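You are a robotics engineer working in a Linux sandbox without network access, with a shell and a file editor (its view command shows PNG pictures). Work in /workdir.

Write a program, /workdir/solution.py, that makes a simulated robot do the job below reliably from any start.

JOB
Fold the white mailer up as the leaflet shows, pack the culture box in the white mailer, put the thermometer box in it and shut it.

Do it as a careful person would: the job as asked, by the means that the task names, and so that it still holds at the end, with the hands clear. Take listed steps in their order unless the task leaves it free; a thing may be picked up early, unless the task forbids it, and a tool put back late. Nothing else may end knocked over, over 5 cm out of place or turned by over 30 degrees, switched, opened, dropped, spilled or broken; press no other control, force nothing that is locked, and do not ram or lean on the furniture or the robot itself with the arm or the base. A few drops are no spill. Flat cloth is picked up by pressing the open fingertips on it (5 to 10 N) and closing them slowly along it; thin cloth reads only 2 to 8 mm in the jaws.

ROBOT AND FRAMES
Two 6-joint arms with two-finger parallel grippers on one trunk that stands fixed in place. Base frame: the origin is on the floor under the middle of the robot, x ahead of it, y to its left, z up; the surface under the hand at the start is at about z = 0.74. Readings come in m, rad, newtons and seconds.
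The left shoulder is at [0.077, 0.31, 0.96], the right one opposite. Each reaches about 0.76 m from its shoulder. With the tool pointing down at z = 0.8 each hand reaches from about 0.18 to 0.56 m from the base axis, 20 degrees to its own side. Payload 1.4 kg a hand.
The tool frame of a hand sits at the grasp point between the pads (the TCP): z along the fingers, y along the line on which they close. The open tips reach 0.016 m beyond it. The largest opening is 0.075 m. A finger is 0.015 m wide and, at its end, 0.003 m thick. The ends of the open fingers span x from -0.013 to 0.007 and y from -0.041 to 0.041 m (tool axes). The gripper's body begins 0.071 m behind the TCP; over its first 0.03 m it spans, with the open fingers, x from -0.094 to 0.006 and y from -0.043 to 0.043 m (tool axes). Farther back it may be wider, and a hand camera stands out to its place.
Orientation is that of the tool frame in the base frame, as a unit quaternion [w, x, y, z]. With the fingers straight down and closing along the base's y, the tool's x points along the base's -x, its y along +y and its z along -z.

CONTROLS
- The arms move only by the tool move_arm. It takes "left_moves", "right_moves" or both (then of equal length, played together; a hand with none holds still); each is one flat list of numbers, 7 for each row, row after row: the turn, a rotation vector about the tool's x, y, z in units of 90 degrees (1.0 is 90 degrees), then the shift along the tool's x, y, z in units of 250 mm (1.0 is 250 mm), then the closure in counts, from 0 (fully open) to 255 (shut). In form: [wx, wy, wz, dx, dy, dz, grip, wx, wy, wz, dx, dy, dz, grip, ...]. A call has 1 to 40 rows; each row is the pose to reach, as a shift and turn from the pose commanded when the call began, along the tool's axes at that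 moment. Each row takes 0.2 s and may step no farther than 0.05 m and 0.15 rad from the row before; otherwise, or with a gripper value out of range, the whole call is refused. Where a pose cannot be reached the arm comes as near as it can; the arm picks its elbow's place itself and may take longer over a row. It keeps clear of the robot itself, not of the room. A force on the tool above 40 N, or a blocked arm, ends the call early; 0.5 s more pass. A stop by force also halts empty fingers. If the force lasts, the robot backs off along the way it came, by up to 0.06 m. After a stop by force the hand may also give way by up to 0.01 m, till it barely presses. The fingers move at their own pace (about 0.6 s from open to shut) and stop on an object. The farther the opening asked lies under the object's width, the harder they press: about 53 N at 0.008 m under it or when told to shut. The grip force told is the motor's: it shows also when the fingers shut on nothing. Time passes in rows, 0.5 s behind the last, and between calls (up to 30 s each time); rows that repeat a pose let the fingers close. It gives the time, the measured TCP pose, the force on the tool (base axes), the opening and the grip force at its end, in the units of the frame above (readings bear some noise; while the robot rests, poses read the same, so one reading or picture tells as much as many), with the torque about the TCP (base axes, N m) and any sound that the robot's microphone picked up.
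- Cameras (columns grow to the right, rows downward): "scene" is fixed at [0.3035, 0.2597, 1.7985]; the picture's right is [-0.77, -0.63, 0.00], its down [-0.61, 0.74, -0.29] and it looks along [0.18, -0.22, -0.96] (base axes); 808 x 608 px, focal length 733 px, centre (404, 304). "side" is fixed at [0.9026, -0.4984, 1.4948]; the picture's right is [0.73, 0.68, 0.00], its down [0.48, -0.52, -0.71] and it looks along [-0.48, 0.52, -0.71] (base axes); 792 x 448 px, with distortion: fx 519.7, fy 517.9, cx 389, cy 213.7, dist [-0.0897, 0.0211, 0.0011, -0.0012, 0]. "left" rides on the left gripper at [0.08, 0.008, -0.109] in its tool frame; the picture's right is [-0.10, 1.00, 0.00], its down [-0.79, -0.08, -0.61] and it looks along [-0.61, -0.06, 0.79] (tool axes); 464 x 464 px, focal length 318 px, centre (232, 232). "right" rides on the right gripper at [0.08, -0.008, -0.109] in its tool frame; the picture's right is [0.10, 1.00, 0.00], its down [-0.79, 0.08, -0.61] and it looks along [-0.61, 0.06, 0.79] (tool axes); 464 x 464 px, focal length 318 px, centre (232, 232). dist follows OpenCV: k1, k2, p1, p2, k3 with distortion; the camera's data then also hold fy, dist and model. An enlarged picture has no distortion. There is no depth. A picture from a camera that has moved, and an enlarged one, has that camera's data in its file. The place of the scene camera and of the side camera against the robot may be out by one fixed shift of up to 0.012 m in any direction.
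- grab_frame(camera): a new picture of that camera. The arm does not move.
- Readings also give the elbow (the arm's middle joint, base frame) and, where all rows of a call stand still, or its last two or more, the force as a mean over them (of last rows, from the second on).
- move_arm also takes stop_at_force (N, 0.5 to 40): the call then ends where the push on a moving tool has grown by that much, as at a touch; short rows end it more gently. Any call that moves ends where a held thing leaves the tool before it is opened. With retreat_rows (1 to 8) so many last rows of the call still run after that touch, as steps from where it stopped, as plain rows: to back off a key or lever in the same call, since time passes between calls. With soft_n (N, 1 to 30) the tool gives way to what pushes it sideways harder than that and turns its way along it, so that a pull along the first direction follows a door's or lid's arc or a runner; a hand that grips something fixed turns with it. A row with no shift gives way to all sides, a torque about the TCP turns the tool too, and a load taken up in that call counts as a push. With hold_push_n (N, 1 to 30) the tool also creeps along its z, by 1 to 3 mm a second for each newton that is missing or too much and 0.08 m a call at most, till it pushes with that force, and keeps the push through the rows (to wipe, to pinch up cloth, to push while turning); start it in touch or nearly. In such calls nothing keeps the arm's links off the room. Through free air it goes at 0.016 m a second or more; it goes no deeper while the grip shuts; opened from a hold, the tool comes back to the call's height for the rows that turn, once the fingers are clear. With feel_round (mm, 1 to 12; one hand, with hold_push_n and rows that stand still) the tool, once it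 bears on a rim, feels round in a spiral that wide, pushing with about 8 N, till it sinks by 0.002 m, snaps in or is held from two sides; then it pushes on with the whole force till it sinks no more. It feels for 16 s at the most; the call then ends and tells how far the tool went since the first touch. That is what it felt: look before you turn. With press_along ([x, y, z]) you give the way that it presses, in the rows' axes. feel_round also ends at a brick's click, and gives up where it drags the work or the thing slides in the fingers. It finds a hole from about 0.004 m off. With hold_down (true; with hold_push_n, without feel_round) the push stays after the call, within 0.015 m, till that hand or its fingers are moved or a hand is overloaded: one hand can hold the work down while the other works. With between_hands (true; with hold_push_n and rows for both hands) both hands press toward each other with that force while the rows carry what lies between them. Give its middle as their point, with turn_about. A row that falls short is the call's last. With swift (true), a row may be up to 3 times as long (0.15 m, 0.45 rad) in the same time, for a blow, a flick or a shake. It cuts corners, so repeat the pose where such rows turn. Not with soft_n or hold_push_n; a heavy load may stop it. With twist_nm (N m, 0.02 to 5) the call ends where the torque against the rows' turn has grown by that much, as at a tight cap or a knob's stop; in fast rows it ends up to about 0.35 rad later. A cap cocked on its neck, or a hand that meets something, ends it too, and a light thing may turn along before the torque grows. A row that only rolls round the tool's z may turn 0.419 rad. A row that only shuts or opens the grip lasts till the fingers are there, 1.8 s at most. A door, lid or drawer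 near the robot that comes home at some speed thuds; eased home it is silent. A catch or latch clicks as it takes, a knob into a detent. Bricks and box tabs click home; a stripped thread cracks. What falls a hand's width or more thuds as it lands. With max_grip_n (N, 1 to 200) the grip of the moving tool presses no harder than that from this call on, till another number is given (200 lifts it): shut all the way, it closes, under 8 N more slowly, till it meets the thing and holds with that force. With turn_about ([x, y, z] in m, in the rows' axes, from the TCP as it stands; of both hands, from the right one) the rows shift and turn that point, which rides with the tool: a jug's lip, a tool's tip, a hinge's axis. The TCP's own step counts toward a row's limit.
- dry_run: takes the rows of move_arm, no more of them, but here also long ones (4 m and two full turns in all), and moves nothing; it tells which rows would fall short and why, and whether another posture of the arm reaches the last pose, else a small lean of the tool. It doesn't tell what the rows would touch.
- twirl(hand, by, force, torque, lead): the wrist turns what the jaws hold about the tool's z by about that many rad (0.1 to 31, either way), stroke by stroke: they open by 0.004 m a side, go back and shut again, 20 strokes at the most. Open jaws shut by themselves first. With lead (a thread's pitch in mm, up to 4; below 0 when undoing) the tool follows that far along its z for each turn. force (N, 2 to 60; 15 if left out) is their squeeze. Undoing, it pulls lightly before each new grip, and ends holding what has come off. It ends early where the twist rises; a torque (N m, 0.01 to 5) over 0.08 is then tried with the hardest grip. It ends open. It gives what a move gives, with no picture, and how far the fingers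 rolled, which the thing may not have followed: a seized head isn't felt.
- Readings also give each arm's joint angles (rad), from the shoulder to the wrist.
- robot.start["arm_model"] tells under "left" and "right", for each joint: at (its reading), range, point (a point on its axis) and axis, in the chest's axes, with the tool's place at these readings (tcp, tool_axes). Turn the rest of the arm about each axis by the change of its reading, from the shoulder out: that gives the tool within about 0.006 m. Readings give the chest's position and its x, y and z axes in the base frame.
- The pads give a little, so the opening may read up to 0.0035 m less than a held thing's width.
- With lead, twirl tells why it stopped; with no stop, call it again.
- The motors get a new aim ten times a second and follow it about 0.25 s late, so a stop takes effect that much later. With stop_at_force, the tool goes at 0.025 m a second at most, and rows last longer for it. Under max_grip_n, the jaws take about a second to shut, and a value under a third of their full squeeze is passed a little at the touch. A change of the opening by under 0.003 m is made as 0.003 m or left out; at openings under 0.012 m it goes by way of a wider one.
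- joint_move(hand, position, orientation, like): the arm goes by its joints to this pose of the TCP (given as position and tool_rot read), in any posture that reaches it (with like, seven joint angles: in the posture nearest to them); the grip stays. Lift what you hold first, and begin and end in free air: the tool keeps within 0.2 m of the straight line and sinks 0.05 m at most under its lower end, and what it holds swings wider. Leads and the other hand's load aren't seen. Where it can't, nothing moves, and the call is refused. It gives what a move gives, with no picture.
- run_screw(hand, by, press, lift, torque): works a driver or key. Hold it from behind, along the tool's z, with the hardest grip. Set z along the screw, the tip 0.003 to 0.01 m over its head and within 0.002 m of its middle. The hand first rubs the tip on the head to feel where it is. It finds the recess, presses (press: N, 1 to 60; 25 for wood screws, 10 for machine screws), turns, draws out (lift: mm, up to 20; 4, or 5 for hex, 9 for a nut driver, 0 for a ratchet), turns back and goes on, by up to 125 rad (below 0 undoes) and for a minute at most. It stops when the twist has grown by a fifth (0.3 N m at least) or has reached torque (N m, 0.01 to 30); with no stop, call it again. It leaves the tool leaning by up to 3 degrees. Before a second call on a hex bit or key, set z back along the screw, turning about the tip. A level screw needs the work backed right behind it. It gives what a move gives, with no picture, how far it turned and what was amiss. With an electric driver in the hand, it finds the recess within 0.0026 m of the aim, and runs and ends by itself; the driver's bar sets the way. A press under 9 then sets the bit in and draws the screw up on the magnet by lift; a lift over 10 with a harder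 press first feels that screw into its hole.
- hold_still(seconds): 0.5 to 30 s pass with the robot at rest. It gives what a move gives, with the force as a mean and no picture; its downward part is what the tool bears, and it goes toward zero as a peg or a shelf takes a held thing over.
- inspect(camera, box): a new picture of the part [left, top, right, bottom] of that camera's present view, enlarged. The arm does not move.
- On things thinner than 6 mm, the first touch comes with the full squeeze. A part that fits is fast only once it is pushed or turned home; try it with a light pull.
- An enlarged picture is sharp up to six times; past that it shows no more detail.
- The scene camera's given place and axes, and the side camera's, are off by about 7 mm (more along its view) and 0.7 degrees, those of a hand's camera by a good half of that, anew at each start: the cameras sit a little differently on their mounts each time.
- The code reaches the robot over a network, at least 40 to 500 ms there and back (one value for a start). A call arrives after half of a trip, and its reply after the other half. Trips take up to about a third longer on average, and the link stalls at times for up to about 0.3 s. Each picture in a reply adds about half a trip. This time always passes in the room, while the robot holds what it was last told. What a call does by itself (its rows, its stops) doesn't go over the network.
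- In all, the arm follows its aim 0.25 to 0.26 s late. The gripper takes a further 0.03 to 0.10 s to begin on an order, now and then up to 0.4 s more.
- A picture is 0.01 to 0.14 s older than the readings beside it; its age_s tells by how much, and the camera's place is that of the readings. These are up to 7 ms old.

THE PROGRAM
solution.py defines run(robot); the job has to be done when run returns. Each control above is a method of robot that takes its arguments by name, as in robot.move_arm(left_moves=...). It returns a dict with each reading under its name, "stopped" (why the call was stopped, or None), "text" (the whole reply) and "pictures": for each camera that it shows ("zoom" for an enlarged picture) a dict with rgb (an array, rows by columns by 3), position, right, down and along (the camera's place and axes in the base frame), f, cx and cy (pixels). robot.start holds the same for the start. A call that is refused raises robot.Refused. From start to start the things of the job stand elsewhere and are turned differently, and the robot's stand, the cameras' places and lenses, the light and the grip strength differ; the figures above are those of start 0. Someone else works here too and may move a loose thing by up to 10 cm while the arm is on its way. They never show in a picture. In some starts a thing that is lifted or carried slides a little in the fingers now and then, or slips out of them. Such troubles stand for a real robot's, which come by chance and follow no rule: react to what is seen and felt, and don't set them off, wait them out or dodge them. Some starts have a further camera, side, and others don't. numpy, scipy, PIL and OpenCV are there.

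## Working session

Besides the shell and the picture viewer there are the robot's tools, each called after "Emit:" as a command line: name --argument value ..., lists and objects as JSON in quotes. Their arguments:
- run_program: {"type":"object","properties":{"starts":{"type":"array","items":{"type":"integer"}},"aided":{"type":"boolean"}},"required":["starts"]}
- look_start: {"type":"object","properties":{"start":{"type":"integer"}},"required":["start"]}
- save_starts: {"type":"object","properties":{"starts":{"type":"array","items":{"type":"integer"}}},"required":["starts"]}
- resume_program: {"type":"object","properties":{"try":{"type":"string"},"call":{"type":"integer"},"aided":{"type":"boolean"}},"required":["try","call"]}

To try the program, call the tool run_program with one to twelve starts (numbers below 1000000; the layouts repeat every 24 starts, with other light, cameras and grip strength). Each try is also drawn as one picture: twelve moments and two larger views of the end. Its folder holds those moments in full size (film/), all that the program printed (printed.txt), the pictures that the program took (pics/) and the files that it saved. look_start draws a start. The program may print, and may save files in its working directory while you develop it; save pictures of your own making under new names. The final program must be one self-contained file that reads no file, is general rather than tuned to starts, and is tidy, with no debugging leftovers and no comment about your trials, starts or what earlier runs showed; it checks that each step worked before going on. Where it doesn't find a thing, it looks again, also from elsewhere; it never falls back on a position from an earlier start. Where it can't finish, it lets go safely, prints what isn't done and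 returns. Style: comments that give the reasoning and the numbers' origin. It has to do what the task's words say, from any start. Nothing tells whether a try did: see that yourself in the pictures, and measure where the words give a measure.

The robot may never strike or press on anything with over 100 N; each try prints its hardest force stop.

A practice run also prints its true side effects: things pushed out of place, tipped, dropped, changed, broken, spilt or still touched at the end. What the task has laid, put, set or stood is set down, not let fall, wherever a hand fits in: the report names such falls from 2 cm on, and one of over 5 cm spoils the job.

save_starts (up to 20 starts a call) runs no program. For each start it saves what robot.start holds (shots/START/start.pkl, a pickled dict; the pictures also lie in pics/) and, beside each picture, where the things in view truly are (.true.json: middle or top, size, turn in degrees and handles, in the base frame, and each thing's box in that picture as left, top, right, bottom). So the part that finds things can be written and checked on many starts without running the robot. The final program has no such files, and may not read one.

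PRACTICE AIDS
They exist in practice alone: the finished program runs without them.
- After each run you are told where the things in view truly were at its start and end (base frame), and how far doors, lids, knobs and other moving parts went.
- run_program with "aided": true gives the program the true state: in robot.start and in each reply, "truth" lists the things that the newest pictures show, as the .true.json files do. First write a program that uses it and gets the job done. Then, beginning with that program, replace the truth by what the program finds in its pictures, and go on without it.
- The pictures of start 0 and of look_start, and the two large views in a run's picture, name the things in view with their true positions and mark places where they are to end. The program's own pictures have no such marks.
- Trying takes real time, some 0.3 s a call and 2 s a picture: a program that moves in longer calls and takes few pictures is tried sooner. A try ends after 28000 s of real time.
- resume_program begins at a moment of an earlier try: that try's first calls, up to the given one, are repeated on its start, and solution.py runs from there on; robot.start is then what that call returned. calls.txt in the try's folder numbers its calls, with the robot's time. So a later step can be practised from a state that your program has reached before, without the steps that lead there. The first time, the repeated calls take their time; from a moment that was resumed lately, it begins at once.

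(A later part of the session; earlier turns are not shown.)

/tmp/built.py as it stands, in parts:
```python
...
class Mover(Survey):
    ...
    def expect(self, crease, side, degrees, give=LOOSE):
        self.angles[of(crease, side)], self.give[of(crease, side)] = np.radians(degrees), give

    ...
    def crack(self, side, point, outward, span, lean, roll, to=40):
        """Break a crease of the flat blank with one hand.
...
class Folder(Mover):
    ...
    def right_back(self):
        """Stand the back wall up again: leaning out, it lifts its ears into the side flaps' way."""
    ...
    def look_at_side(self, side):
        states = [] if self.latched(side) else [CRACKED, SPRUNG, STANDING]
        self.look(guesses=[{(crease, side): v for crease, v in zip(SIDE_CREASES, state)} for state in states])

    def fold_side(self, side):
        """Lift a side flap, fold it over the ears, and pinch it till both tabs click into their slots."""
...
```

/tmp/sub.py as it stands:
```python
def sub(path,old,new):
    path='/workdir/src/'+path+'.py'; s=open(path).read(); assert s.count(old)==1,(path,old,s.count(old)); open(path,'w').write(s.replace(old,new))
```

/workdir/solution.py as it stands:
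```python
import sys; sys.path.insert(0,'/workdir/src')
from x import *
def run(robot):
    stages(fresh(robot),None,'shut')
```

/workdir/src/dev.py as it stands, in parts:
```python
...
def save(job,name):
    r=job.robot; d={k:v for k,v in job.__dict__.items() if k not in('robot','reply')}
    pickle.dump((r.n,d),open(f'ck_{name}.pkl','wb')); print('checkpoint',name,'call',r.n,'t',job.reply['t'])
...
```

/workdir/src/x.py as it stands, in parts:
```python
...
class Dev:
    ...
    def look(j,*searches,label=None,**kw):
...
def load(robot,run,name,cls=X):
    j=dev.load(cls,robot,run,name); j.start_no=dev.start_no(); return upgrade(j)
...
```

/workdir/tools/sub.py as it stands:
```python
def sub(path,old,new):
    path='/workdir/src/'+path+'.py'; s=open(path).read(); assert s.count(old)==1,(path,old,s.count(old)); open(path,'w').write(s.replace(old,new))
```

View /workdir/v/a.png

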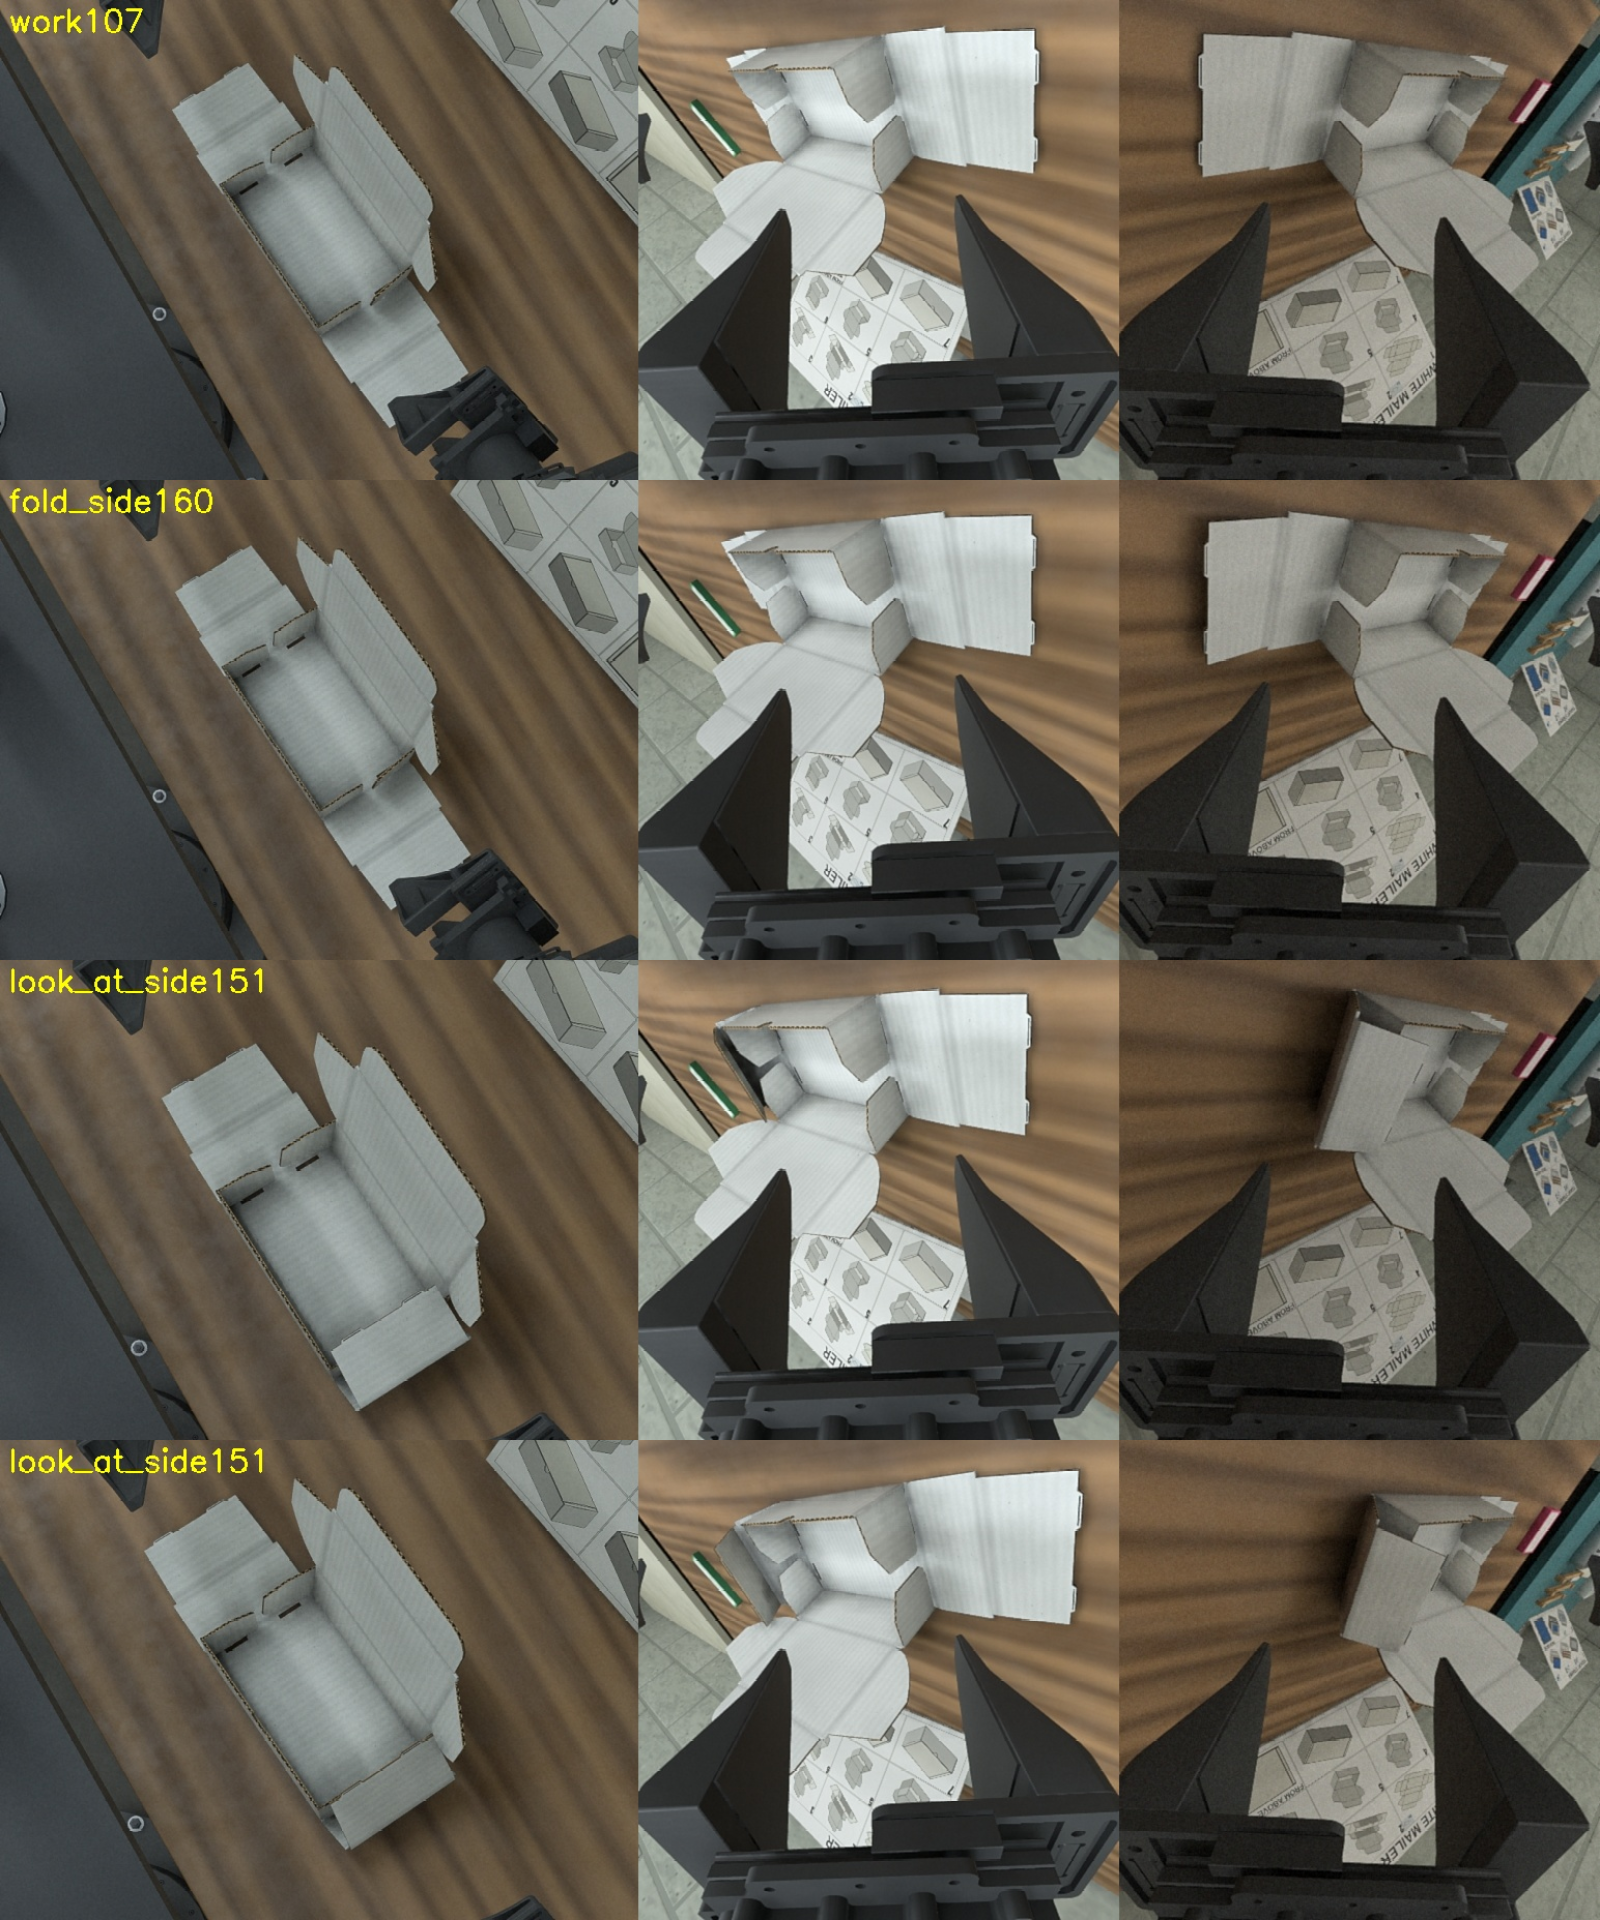

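```bash
cd /workdir; grep -n "crack" runs/04[0-2]*/solution.py | head; head -40 runs/041*/printed.txt | cut -c1-200; echo; grep -n -B1 -A3 rolled runs/040*/printed.txt runs/048*/printed.txt | cut -c1-220 | head -50
```

```text
rolled row=-0.1 rwt=9.2 riw=28.9 @0.403,0.002,-90 r [166.6  -6.3   2.6] miss [ 5.1 -1.3 -0.4] F [ 1.3  0.6 23.8] w 63.2 7.7
fold_side113 | 0.93 moved 1,1,-0.4 front=89 back=84 tR=11(0!) iR=-3(8!) feR=87 beR=85 wR=18 feL=88 beL=84 wL=9
    row=2.1 rwt=4.1 riw=14.6 @0.405,0.003,-91 push [-0.  -0.   0.4] miss [ 6.   4.2 -4.5] F [-4.1 -1.8  2.7]
    row=8.5 rwt=8.3 riw=20.0 @0.405,0.003,-91 push [-1.5 -0.   1. ] miss [ 2.2  4.3 -2.2] F [-1.9 -2.4  3.2]
    row=15.2 rwt=11.8 riw=24.3 @0.405,0.003,-91 push [-1.8 -0.4  1.5] miss [-0.5  1.4  0.5] F [-0.6 -2.1  2.8]
    row=30.7 rwt=9.4 riw=20.7 @0.405,0.003,-91 push [-1.3 -0.7  1.5] miss [-2.1  0.2 -0.7] F [ 0.3 -1.2  2.9]
    row=46.1 rwt=8.1 riw=18.7 @0.405,0.003,-91 push [-0.3 -1.   1.4] miss [-1.7 -4.  -0.1] F [ 1.3 -2.4  1.9]
    row=61.5 rwt=7.2 riw=17.6 @0.405,0.003,-91 push [-0.2 -0.7  1.6] miss [ 0.6 -3.7  2.1] F [ 0.4 -2.1  0.8]
    row=74.5 rwt=6.3 riw=16.4 @0.405,0.003,-91 push [-0.4 -0.3  1.7] miss [-0.4 -2.1  0.8] F [1.1 0.1 1.2]
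    row=88.0 rwt=5.3 riw=15.1 @0.405,0.003,-91 push [-0.3 -0.1  1.9] miss [-2.9 -2.3  1.3] F [0.1 2.1 2.2]
    row=90.4 rwt=9.4 riw=18.5 @0.405,0.003,-91 push [ 0.2 -0.3  1.2] miss [-4.9 -2.2 -1.3] F [1.3 2.7 3.8]
    row=90.4 rwt=10.6 riw=19.7 @0.405,0.003,-91 push [ 0.5 -0.1  1.6] miss [-4.  -2.1 -0.3] F [0.  2.5 3.8]
outer up | ([0.405, 0.003, 0.741], -91.0, 0) bw=84 fw=90 lbe=84 lfe=88 rbe=90 rfe=90 riw=20 rlw=18 row=90 rwt=11
     r [ 93.6 -20.1  92. ] miss [ 2.3 -2.1 -3.2] F [ 3.2 -2.5  2. ] w 0.0 38.8
    row=90.4 rwt=15.3 riw=26.2 @0.405,0.003,-91 push [ 0.  -0.   2.7] miss [-0.  -2.7  1.1] F [-0.8  0.6  4.5]
    row=90.4 rwt=29.8 riw=28.6 @0.405,0.003,-91 push [-0.   0.2  3.8] miss [ 4.6 -2.4  2.2] F [-2.4  0.7  3.3]
    row=90.4 rwt=43.6 riw=28.6 @0.405,0.003,-91 push [-0.6  0.2  3. ] miss [ 3.7 -2.6  1.6] F [-0.5  2.5  3.6]
    row=88.2 rwt=60.0 riw=28.6 @0.405,0.003,-91 push [-1.1  0.2  2.3] miss [ 0.7 -2.3  0.9] F [-0.8  2.5  2.7]
    row=84.6 rwt=81.9 riw=27.8 @0.405,0.003,-91 push [-1.3  0.3  2.3] miss [-3.9 -2.8  4.1] F [0.3 2.9 3.1]
    row=86.3 rwt=82.0 riw=27.8 @0.405,0.003,-91 push [-0.9  0.4  2.2] miss [-2.2 -1.8  1.1] F [2.6 3.8 3.4]
    row=87.0 rwt=82.2 riw=28.5 @0.405,0.003,-91 push [-0.3  0.7  2.6] miss [-1.  -2.8  2.3] F [1.5 3.6 4.9]
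level | ([0.405, 0.003, 0.741], -91.0, 0) bw=84 fw=90 lbe=84 lfe=88 rbe=92 rfe=89 riw=28 rlw=18 row=87 rwt=82
     r [ 73.  -20.8  60.8] miss [ 1.4 -2.8 -2. ] F [ 0.6 -3.6  5.1] w 55.4 1.2
    row=87.8 rwt=91.6 riw=29.7 @0.405,0.003,-91 push [-0.   0.   3.8] miss [-3.7 -2.1  8. ] F [1.7 1.6 3.8]
    row=87.8 rwt=91.8 riw=28.5 @0.405,0.003,-91 push [-0.5 -0.4  1.4] miss [-1.2  0.1  2. ] F [1.9 1.8 1.5]
    row=87.9 rwt=92.4 riw=32.3 @0.405,0.003,-91 push [-0.5 -0.5  0.8] miss [ 0.3  2.  -3.3] F [3.1 2.7 1.9]
    row=87.9 rwt=92.8 riw=34.5 @0.405,0.003,-91 push [-0.3 -0.5  1.1] miss [ 0.6  2.1 -1.7] F [2.7 2.  2.1]
beyond | ([0.405, 0.003, 0.741], -91.0, 0) bw=85 fw=90 lbe=84 lfe=88 rbe=89 rfe=89 riw=34 rlw=18 row=88 rwt=93
     r [ 61.2 -15.9  42.5] miss [-1.5  2.1  1. ] F [ 0.9 -2.   3.3] w 52.3 0.5
down (88, 85, 68) | ([0.405, 0.003, 0.741], -91.0, 0) bw=85 fw=90 lbe=84 lfe=88 rbe=90 rfe=90 riw=51 rlw=18 row=89 rwt=93
     r [ 72.1 -14.2  33.8] miss [-4.2  3.8  4. ] F [ 0.3 -1.4  3.5] w 35.1 1.0
down (88, 70, 100) | ([0.405, 0.003, 0.741], -91.0, 0) bw=85 fw=90 lbe=84 lfe=88 rbe=90 rfe=90 riw=70 rlw=18 row=89 rwt=93
pinched | ([0.405, 0.003, 0.741], -91.0, 0) bw=85 fw=90 lbe=84 lfe=88 rbe=90 rfe=90 riw=76 rlw=18 row=90 rwt=88
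pinched r [ 95.7 -14.2  28. ] miss [-4.3  3.8  2. ] F [ 0.9 -1.   6.3] w 19.9 24.8
checkpoint pinched call 321 t 578.9
pinched hard | ([0.405, 0.003, 0.741], -91.0, 0) bw=85 fw=90 lbe=84 lfe=88 rbe=90 rfe=90 riw=110 rlw=18 row=90 rwt=70
pinched r [100.7 -14.4  27.9] miss [0.7 3.6 1.9] F [-0.9 -2.1  8.7] w 8.6 52.1
fold_side148 | 0.88 moved -0,0,-0.1 front=89 back=84 oR=89 tR=85(69!) iR=89(109!) feR=87 beR=81(90!) wR=18 feL=87 beL=83 wL=9
checkpoint side call 331 t 594.0

runs/040_start12/printed.txt:1:rolled  @0.403,0.001,-90 r [174.5  -6.6   3.1] miss [ 7.  -1.6  0.1] F [ 1.1 -2.5 26.5] w 57.3 6.0
runs/040_start12/printed.txt-2-fold_side113 | 0.94 moved 3,0,0.2 front=90 back=83 iR=14 feR=84 beR=85 wR=18 feL=88 beL=84 wL=9
runs/040_start12/printed.txt-3-outer up | ([0.403, 0.001, 0.741], -90.0, 0) bw=83 fw=87 lbe=84 lfe=88 rbe=88 rfe=89 riw=26 rlw=18 row=82 rwt=8
runs/040_start12/printed.txt-4-     l [-49.6 -17.4  -4.3] miss [-7.6 -6.4 -7.3] F [-2.1 -2.2 31.3] w 0.0 40.7
--
runs/048_start12/printed.txt-12-checkpoint walls call 264 t 479.1
runs/048_start12/printed.txt:13:rolled rwt=0.1 riw=37.2 @0.401,0.004,-89 r [173.2  -7.7   3.2] miss [ 6.2 -2.7  0.2] F [ 0.3 -1.7 26.4] w 57.7 6.1
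runs/048_start12/printed.txt-14-fold_side126 | 0.92 moved 3,0,0.1 front=90 back=84 iR=14 feR=85 beR=84 wR=18 feL=90 beL=85
runs/048_start12/printed.txt-15-holding l [-51.7 -62.7  17.6] miss [-3.7 -1.2 -4.4] F [-1.  -1.6 22.9] w 2.0 51.9
runs/048_start12/printed.txt-16-rwt=69.6 riw=110.4 @0.403,0.004,-89 r [100.4 -11.   30.5] miss [0.4 7.  5.5] F [-1.7  1.  -1.4] w 8.6 51.4
--
runs/048_start12/printed.txt-20-checkpoint side1 call 314 t 563.5
runs/048_start12/printed.txt:21:rolled lwt=-0.0 liw=37.8 @0.403,0.006,-89 l [-172.5   -8.1    1.3] miss [-5.5 -3.1 -1.7] F [-0.4 -0.1 24. ] w 55.8 12.8
runs/048_start12/printed.txt-22-fold_side126 | 0.87 moved -2,0,-0.1 front=90 back=88 oR=89 tR=67(81!) iR=96 feR=88 beR=87 wR=18 tL=-13(-1!) iL=27(11!) feL=90 beL=85
runs/048_start12/printed.txt-23-holding r [ 52.6 -62.2  18.4] miss [ 4.6 -0.7 -3.6] F [ 3.6 -3.7 25.2] w 2.0 51.5
runs/048_start12/printed.txt-24-lwt=69.5 liw=110.6 @0.403,0.007,-89 l [-100.8  -10.9   29.7] miss [-0.8  7.1  4.7] F [ 1.   2.  -1.7] w 8.6 50.8
```

```bash
cd /workdir
cat > /tmp/e4.py <<'E'
import sys; sys.path.insert(0,'/tmp')
from sub import sub
sub('g_fold','low, near, far = (54, 16, 0), (192, -18, -1), (215, -18, -1)','low, near, far = (54, 16, 0), (183, -18, -1), (215, -18, -1)')
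sub('g_fold','''((90, 18, 32), near, (40, 30, 0), 20, (1, 0, 4.5)), ((90, 45, 33), near, (36, 37, 0), 48, (1, 0, 4.5)),
                    ((88, 88, 33), near, (29, 52, 0), 48, (0.5, 0, 4)), over]''','''((90, 16, 27), near, (40, 30, 0), 20, (1, 0, 6)), ((90, 45, 27), near, (36, 37, 0), 48, (1, 0, 6.5)),
                    ((89, 90, 27), near, (29, 52, 0), 48, (0.5, 0, 6.5)), ((89, 92, 31), (190, -18, -1), (29, 54, 0), 50, 4), over]''')
E
python /tmp/e4.py; cat > solution.py <<'E'
import sys; sys.path.insert(0,'/workdir/src')
from x import *
def run(robot):
    j=load(robot,'074','ears'); j.right_back(); j.look()
    j.crack(1, (167, -5), (1, 0), 68, 24, 0, 33); j.expect("inner", 1, CRACKED[2]); j.look((("inner", 1), 0, 40)); dev.save(j,'cracked')
    j.verbose=True; j.watch=('right outer wall','right wall top','right inner wall')
    j.fold_side(1); j.look_at_side(1)
E
```

```text
(no output)
```

Emit:
resume_program --try "074_start4" --call 381 --aided true

```text
start 4: the program ran to its end; ended at 875 s after 76 calls; force stops 0; side effects: none; picture: runs/075_start4/film.png
truly, at the start (base frame, m): white mailer middle [0.393, -0.146, 0.741], turned -117.0 degrees; culture box middle [0.284, 0.206, 0.749], turned 45.0 degrees; white mailer inside top [0.397, -0.148, 0.743], turned -117.0 degrees; thermometer box middle [0.409, -0.464, 0.749], turned 26.0 degrees; white mailer right inner wall middle [0.299, -0.327, 0.741], turned to 0.0 degrees (shut 90.0, open 0.0); white mailer right wall top middle [0.315, -0.297, 0.741], turned to 0.0 degrees (shut 90.0, open 0.0); white mailer right back ear middle [0.416, -0.301, 0.741], turned to 0.0 degrees (shut 90.0, open 0.0); white mailer right outer wall middle [0.331, -0.266, 0.741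], turned to 0.0 degrees (shut 90.0, open 0.0); white mailer left front ear middle [0.371, 0.009, 0.741], turned to -0.0 degrees (shut 90.0, open 0.0); white mailer right lid wing middle [0.505, -0.334, 0.741], turned to 0.0 degrees (shut 90.0, open 0.0); white mailer front wall middle [0.311, -0.103, 0.741], turned to 0.0 degrees (shut 90.0, open 0.0); white mailer right front ear middle [0.253, -0.217, 0.741], turned to -0.0 degrees (shut 90.0, open 0.0); white mailer left outer wall middle [0.456, -0.026, 0.741], turned to 0.0 degrees (shut 90.0, open 0.0); white mailer back wall middle [0.476, -0.189, 0.741], turned to -0.0 degrees (shut 90.0, open 0.0); white mailer left wall top middle [0.472, 0.005, 0.741], turned to 0.0 degrees (shut 90.0, open 0.0); white mailer left inner wall middle [0.487, 0.035, 0.741], turned to 0.0 degrees (shut 90.0, open 0.0)
truly, at the end (base frame, m): white mailer middle [0.369, -0.001, 0.741], turned -87.0 degrees; culture box middle [0.353, 0.421, 0.749], turned 0.0 degrees; white mailer inside top [0.373, -0.001, 0.743], turned -87.0 degrees; thermometer box middle [0.49, -0.497, 0.749], turned 28.0 degrees; white mailer right wall top middle [0.376, -0.143, 0.794], turned to 41.1 degrees (shut 90.0, open 0.0); white mailer right inner wall middle [0.374, -0.115, 0.81], turned to 63.9 degrees (shut 90.0, open 0.0); white mailer right lid wing middle [0.44, -0.111, 0.866], turned to 24.6 degrees (shut 90.0, open 0.0); white mailer left lid wing middle [0.437, 0.118, 0.865], turned to 1.4 degrees (shut 90.0, open 0.0); white mailer left inner wall middle [0.358, 0.203, 0.742], turned to 0.2 degrees (shut 90.0, open 0.0); white mailer left wall top middle [0.36, 0.168, 0.742], turned to -0.3 degrees (shut 90.0, open 0.0); white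 mailer right outer wall middle [0.375, -0.124, 0.766], turned to 51.6 degrees (shut 90.0, open 0.0); white mailer left front ear middle [0.329, 0.097, 0.772], turned to 90.3 degrees (shut 90.0, open 0.0); white mailer right front ear middle [0.339, -0.103, 0.772], turned to 89.5 degrees (shut 90.0, open 0.0); white mailer left outer wall middle [0.362, 0.134, 0.742], turned to 0.1 degrees (shut 90.0, open 0.0); white mailer left back ear middle [0.401, 0.103, 0.775], turned to 85.3 degrees (shut 90.0, open 0.0); white mailer right back ear middle [0.412, -0.102, 0.775], turned to 84.1 degrees (shut 90.0, open 0.0)
truly, parts that move: white mailer right inner wall turns from 90 (shut) to 0 (open) degrees: 0 at the start, 0 to 112.3 on the way, 63.9 at the end; white mailer right wall top turns from 90 (shut) to 0 (open) degrees: 0 at the start, -0.1 to 72.7 on the way, 41.1 at the end; white mailer right back ear turns from 90 (shut) to 0 (open) degrees: 0 at the start, -26.8 to 153.1 on the way, 84.1 at the end; white mailer right outer wall turns from 90 (shut) to 0 (open) degrees: 0 at the start, -0.1 to 91 on the way, 51.6 at the end; white mailer left front ear turns from 90 (shut) to 0 (open) degrees: -0 at the start, -77.5 to 162.4 on the way, 90.3 at the end; white mailer right lid wing turns from 90 (shut) to 0 (open) degrees: 0 at the start, 0 to 51 on the way, 24.6 at the end; white mailer front wall turns from 90 (shut) to 0 (open) degrees: 0 at the start, 0 to 161 on the way, 88.4 at the end; white mailer right front ear turns from 90 (shut) to 0 (open) degrees: -0 at the start, -77.5 to 162.6 on the way, 89.5 at the end
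holding r [ 52. -63.  19.] miss [ 4.  -1.5 -3. ] F [ 1.4 -3.3 24.5] w 2.3 54.8
look 1 | 0.92 moved -1,-0,-0.1 back=84
rolled r [170.6  -7.2   4.7] miss [ 3.6 -2.2  1.7] F [ 0.3 -1.2 25.3] w 60.4 7.7
look 2 | 0.92 moved 2,0,0.0 iR=14
checkpoint cracked call 411 t 799.8
holding l [-52.7 -65.3  18.5] miss [-4.7 -3.8 -3.5] F [ 0.1 -2.2 24.4] w 2.3 54.8
    row=3.2 rwt=2.7 riw=18.6 @0.369,-0.001,-87 push [0.  0.  0.4] miss [ 3.1  2.1 -0.1] F [-1.3 -1.9  2.6]
    row=7.4 rwt=6.0 riw=24.2 @0.369,-0.001,-87 push [-1.1  0.1  0.4] miss [2.5 2.8 0.4] F [-2.1 -2.4  2.7]
    row=10.6 rwt=9.1 riw=29.4 @0.369,-0.001,-87 push [-2.   0.1  0.5] miss [ 1.4  3.  -2.2] F [-1.2 -2.4  3.4]
    row=19.3 rwt=10.1 riw=30.6 @0.369,-0.001,-87 push [-2.  -0.1  0.9] miss [-1.7 -1.6 -2.4] F [-0.9 -2.   3.2]
    row=31.5 rwt=10.0 riw=29.8 @0.369,-0.001,-87 push [-1.7  0.   1.3] miss [-0.6 -1.  -0.4] F [-0.7 -1.5  3.3]
    row=42.5 rwt=9.6 riw=28.9 @0.369,-0.001,-87 push [-1.6  0.1  1.4] miss [-1.3 -0.5 -1.6] F [-0.3 -2.3  2.5]
    row=58.0 rwt=6.4 riw=22.9 @0.369,-0.001,-87 push [-1.4  0.1  1.8] miss [-0.8 -0.6 -2.1] F [ 1.5 -2.6  3. ]
    row=74.0 rwt=4.9 riw=20.6 @0.369,-0.001,-87 push [-1.7  0.4  2.7] miss [-2.5 -2.8 -0.6] F [ 0.5 -2.   1.2]
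    row=89.4 rwt=2.7 riw=16.8 @0.369,-0.001,-87 push [-1.5  0.6  3.1] miss [-5.7 -3.3  1.1] F [-0.4 -0.1  2. ]
    row=90.9 rwt=13.7 riw=23.2 @0.37,-0.001,-86 push [0.5 0.4 6. ] miss [-3.9 -1.7 -1.4] F [0.8 5.2 9.7]
    row=91.0 rwt=19.1 riw=25.4 @0.37,0.0,-86 push [0.8 0.7 7.2] miss [-4.9 -1.6 -1.9] F [ 1.8 -1.5  8.1]
    row=91.0 rwt=39.8 riw=26.9 @0.37,0.0,-86 push [1.3 0.8 8.3] miss [-3.7 -0.7 -1.2] F [ 3.4 -0.7  8.7]
    row=91.0 rwt=54.0 riw=26.3 @0.37,0.0,-86 push [1.5 0.7 8.3] miss [-5.3 -0.8 -1. ] F [3.9 1.9 7.1]
    row=91.0 rwt=67.0 riw=26.1 @0.37,0.0,-86 push [1.7 0.6 8.1] miss [-5.6 -0.3 -2.1] F [5.3 2.1 8.2]
    row=90.9 rwt=72.7 riw=29.4 @0.37,0.0,-86 push [1.8 0.6 7.9] miss [-6.9 -0.2 -3.5] F [11.1  4.8 12.3]
    row=90.4 rwt=70.2 riw=63.6 @0.37,0.0,-86 push [1.5 0.6 4.3] miss [-1.9  4.4  0.3] F [3.3 1.6 4.5]
    row=89.1 rwt=72.3 riw=66.4 @0.37,0.0,-86 push [1.7 0.2 3.2] miss [-0.3  1.3  3.6] F [1.8 1.8 1.3]
    row=88.7 rwt=72.5 riw=66.3 @0.37,0.0,-86 push [ 0.8 -0.3  2.4] miss [-0.1  1.8  3.2] F [1.5 0.3 2.8]
pinched r [ 99.5 -14.8  28.3] miss [-0.5  3.2  3.3] F [-2.1  1.6 -2. ] w 8.4 54.8
look 3 | 0.88 moved 0,-2,-0.3 oR=51 tR=44(41!) iR=69(64!)
```

```bash
cd /workdir && ls && wc -l src/*.py
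```

```text
build.py
geo0.py
geo1.py
mkdev.sh
mont.py
pics
runs
shots
sn.py
solution.py
src
src_bak060
start0
tools
v
   139 src/a_base.py
   133 src/b_model.py
   224 src/c_see.py
   154 src/c_shape.py
   137 src/c_things.py
    85 src/clear.py
   339 src/d_rig.py
    45 src/dev.py
    41 src/dev0.py
   161 src/e_survey.py
   213 src/f_moves.py
   212 src/g_fold.py
    99 src/h_lid.py
    96 src/i_plan.py
   233 src/j_pack.py
   106 src/k_push.py
    13 src/kin0.py
   153 src/l_job.py
   115 src/plan.py
    10 src/t_blank.py
    22 src/t_cal.py
    32 src/t_cal2.py
    57 src/t_fing.py
     9 src/t_fr.py
    17 src/t_fr2.py
    18 src/t_grip.py
    12 src/t_kin.py
    15 src/t_shape.py
     5 src/t_util.py
   139 src/x.py
  3034 total
```

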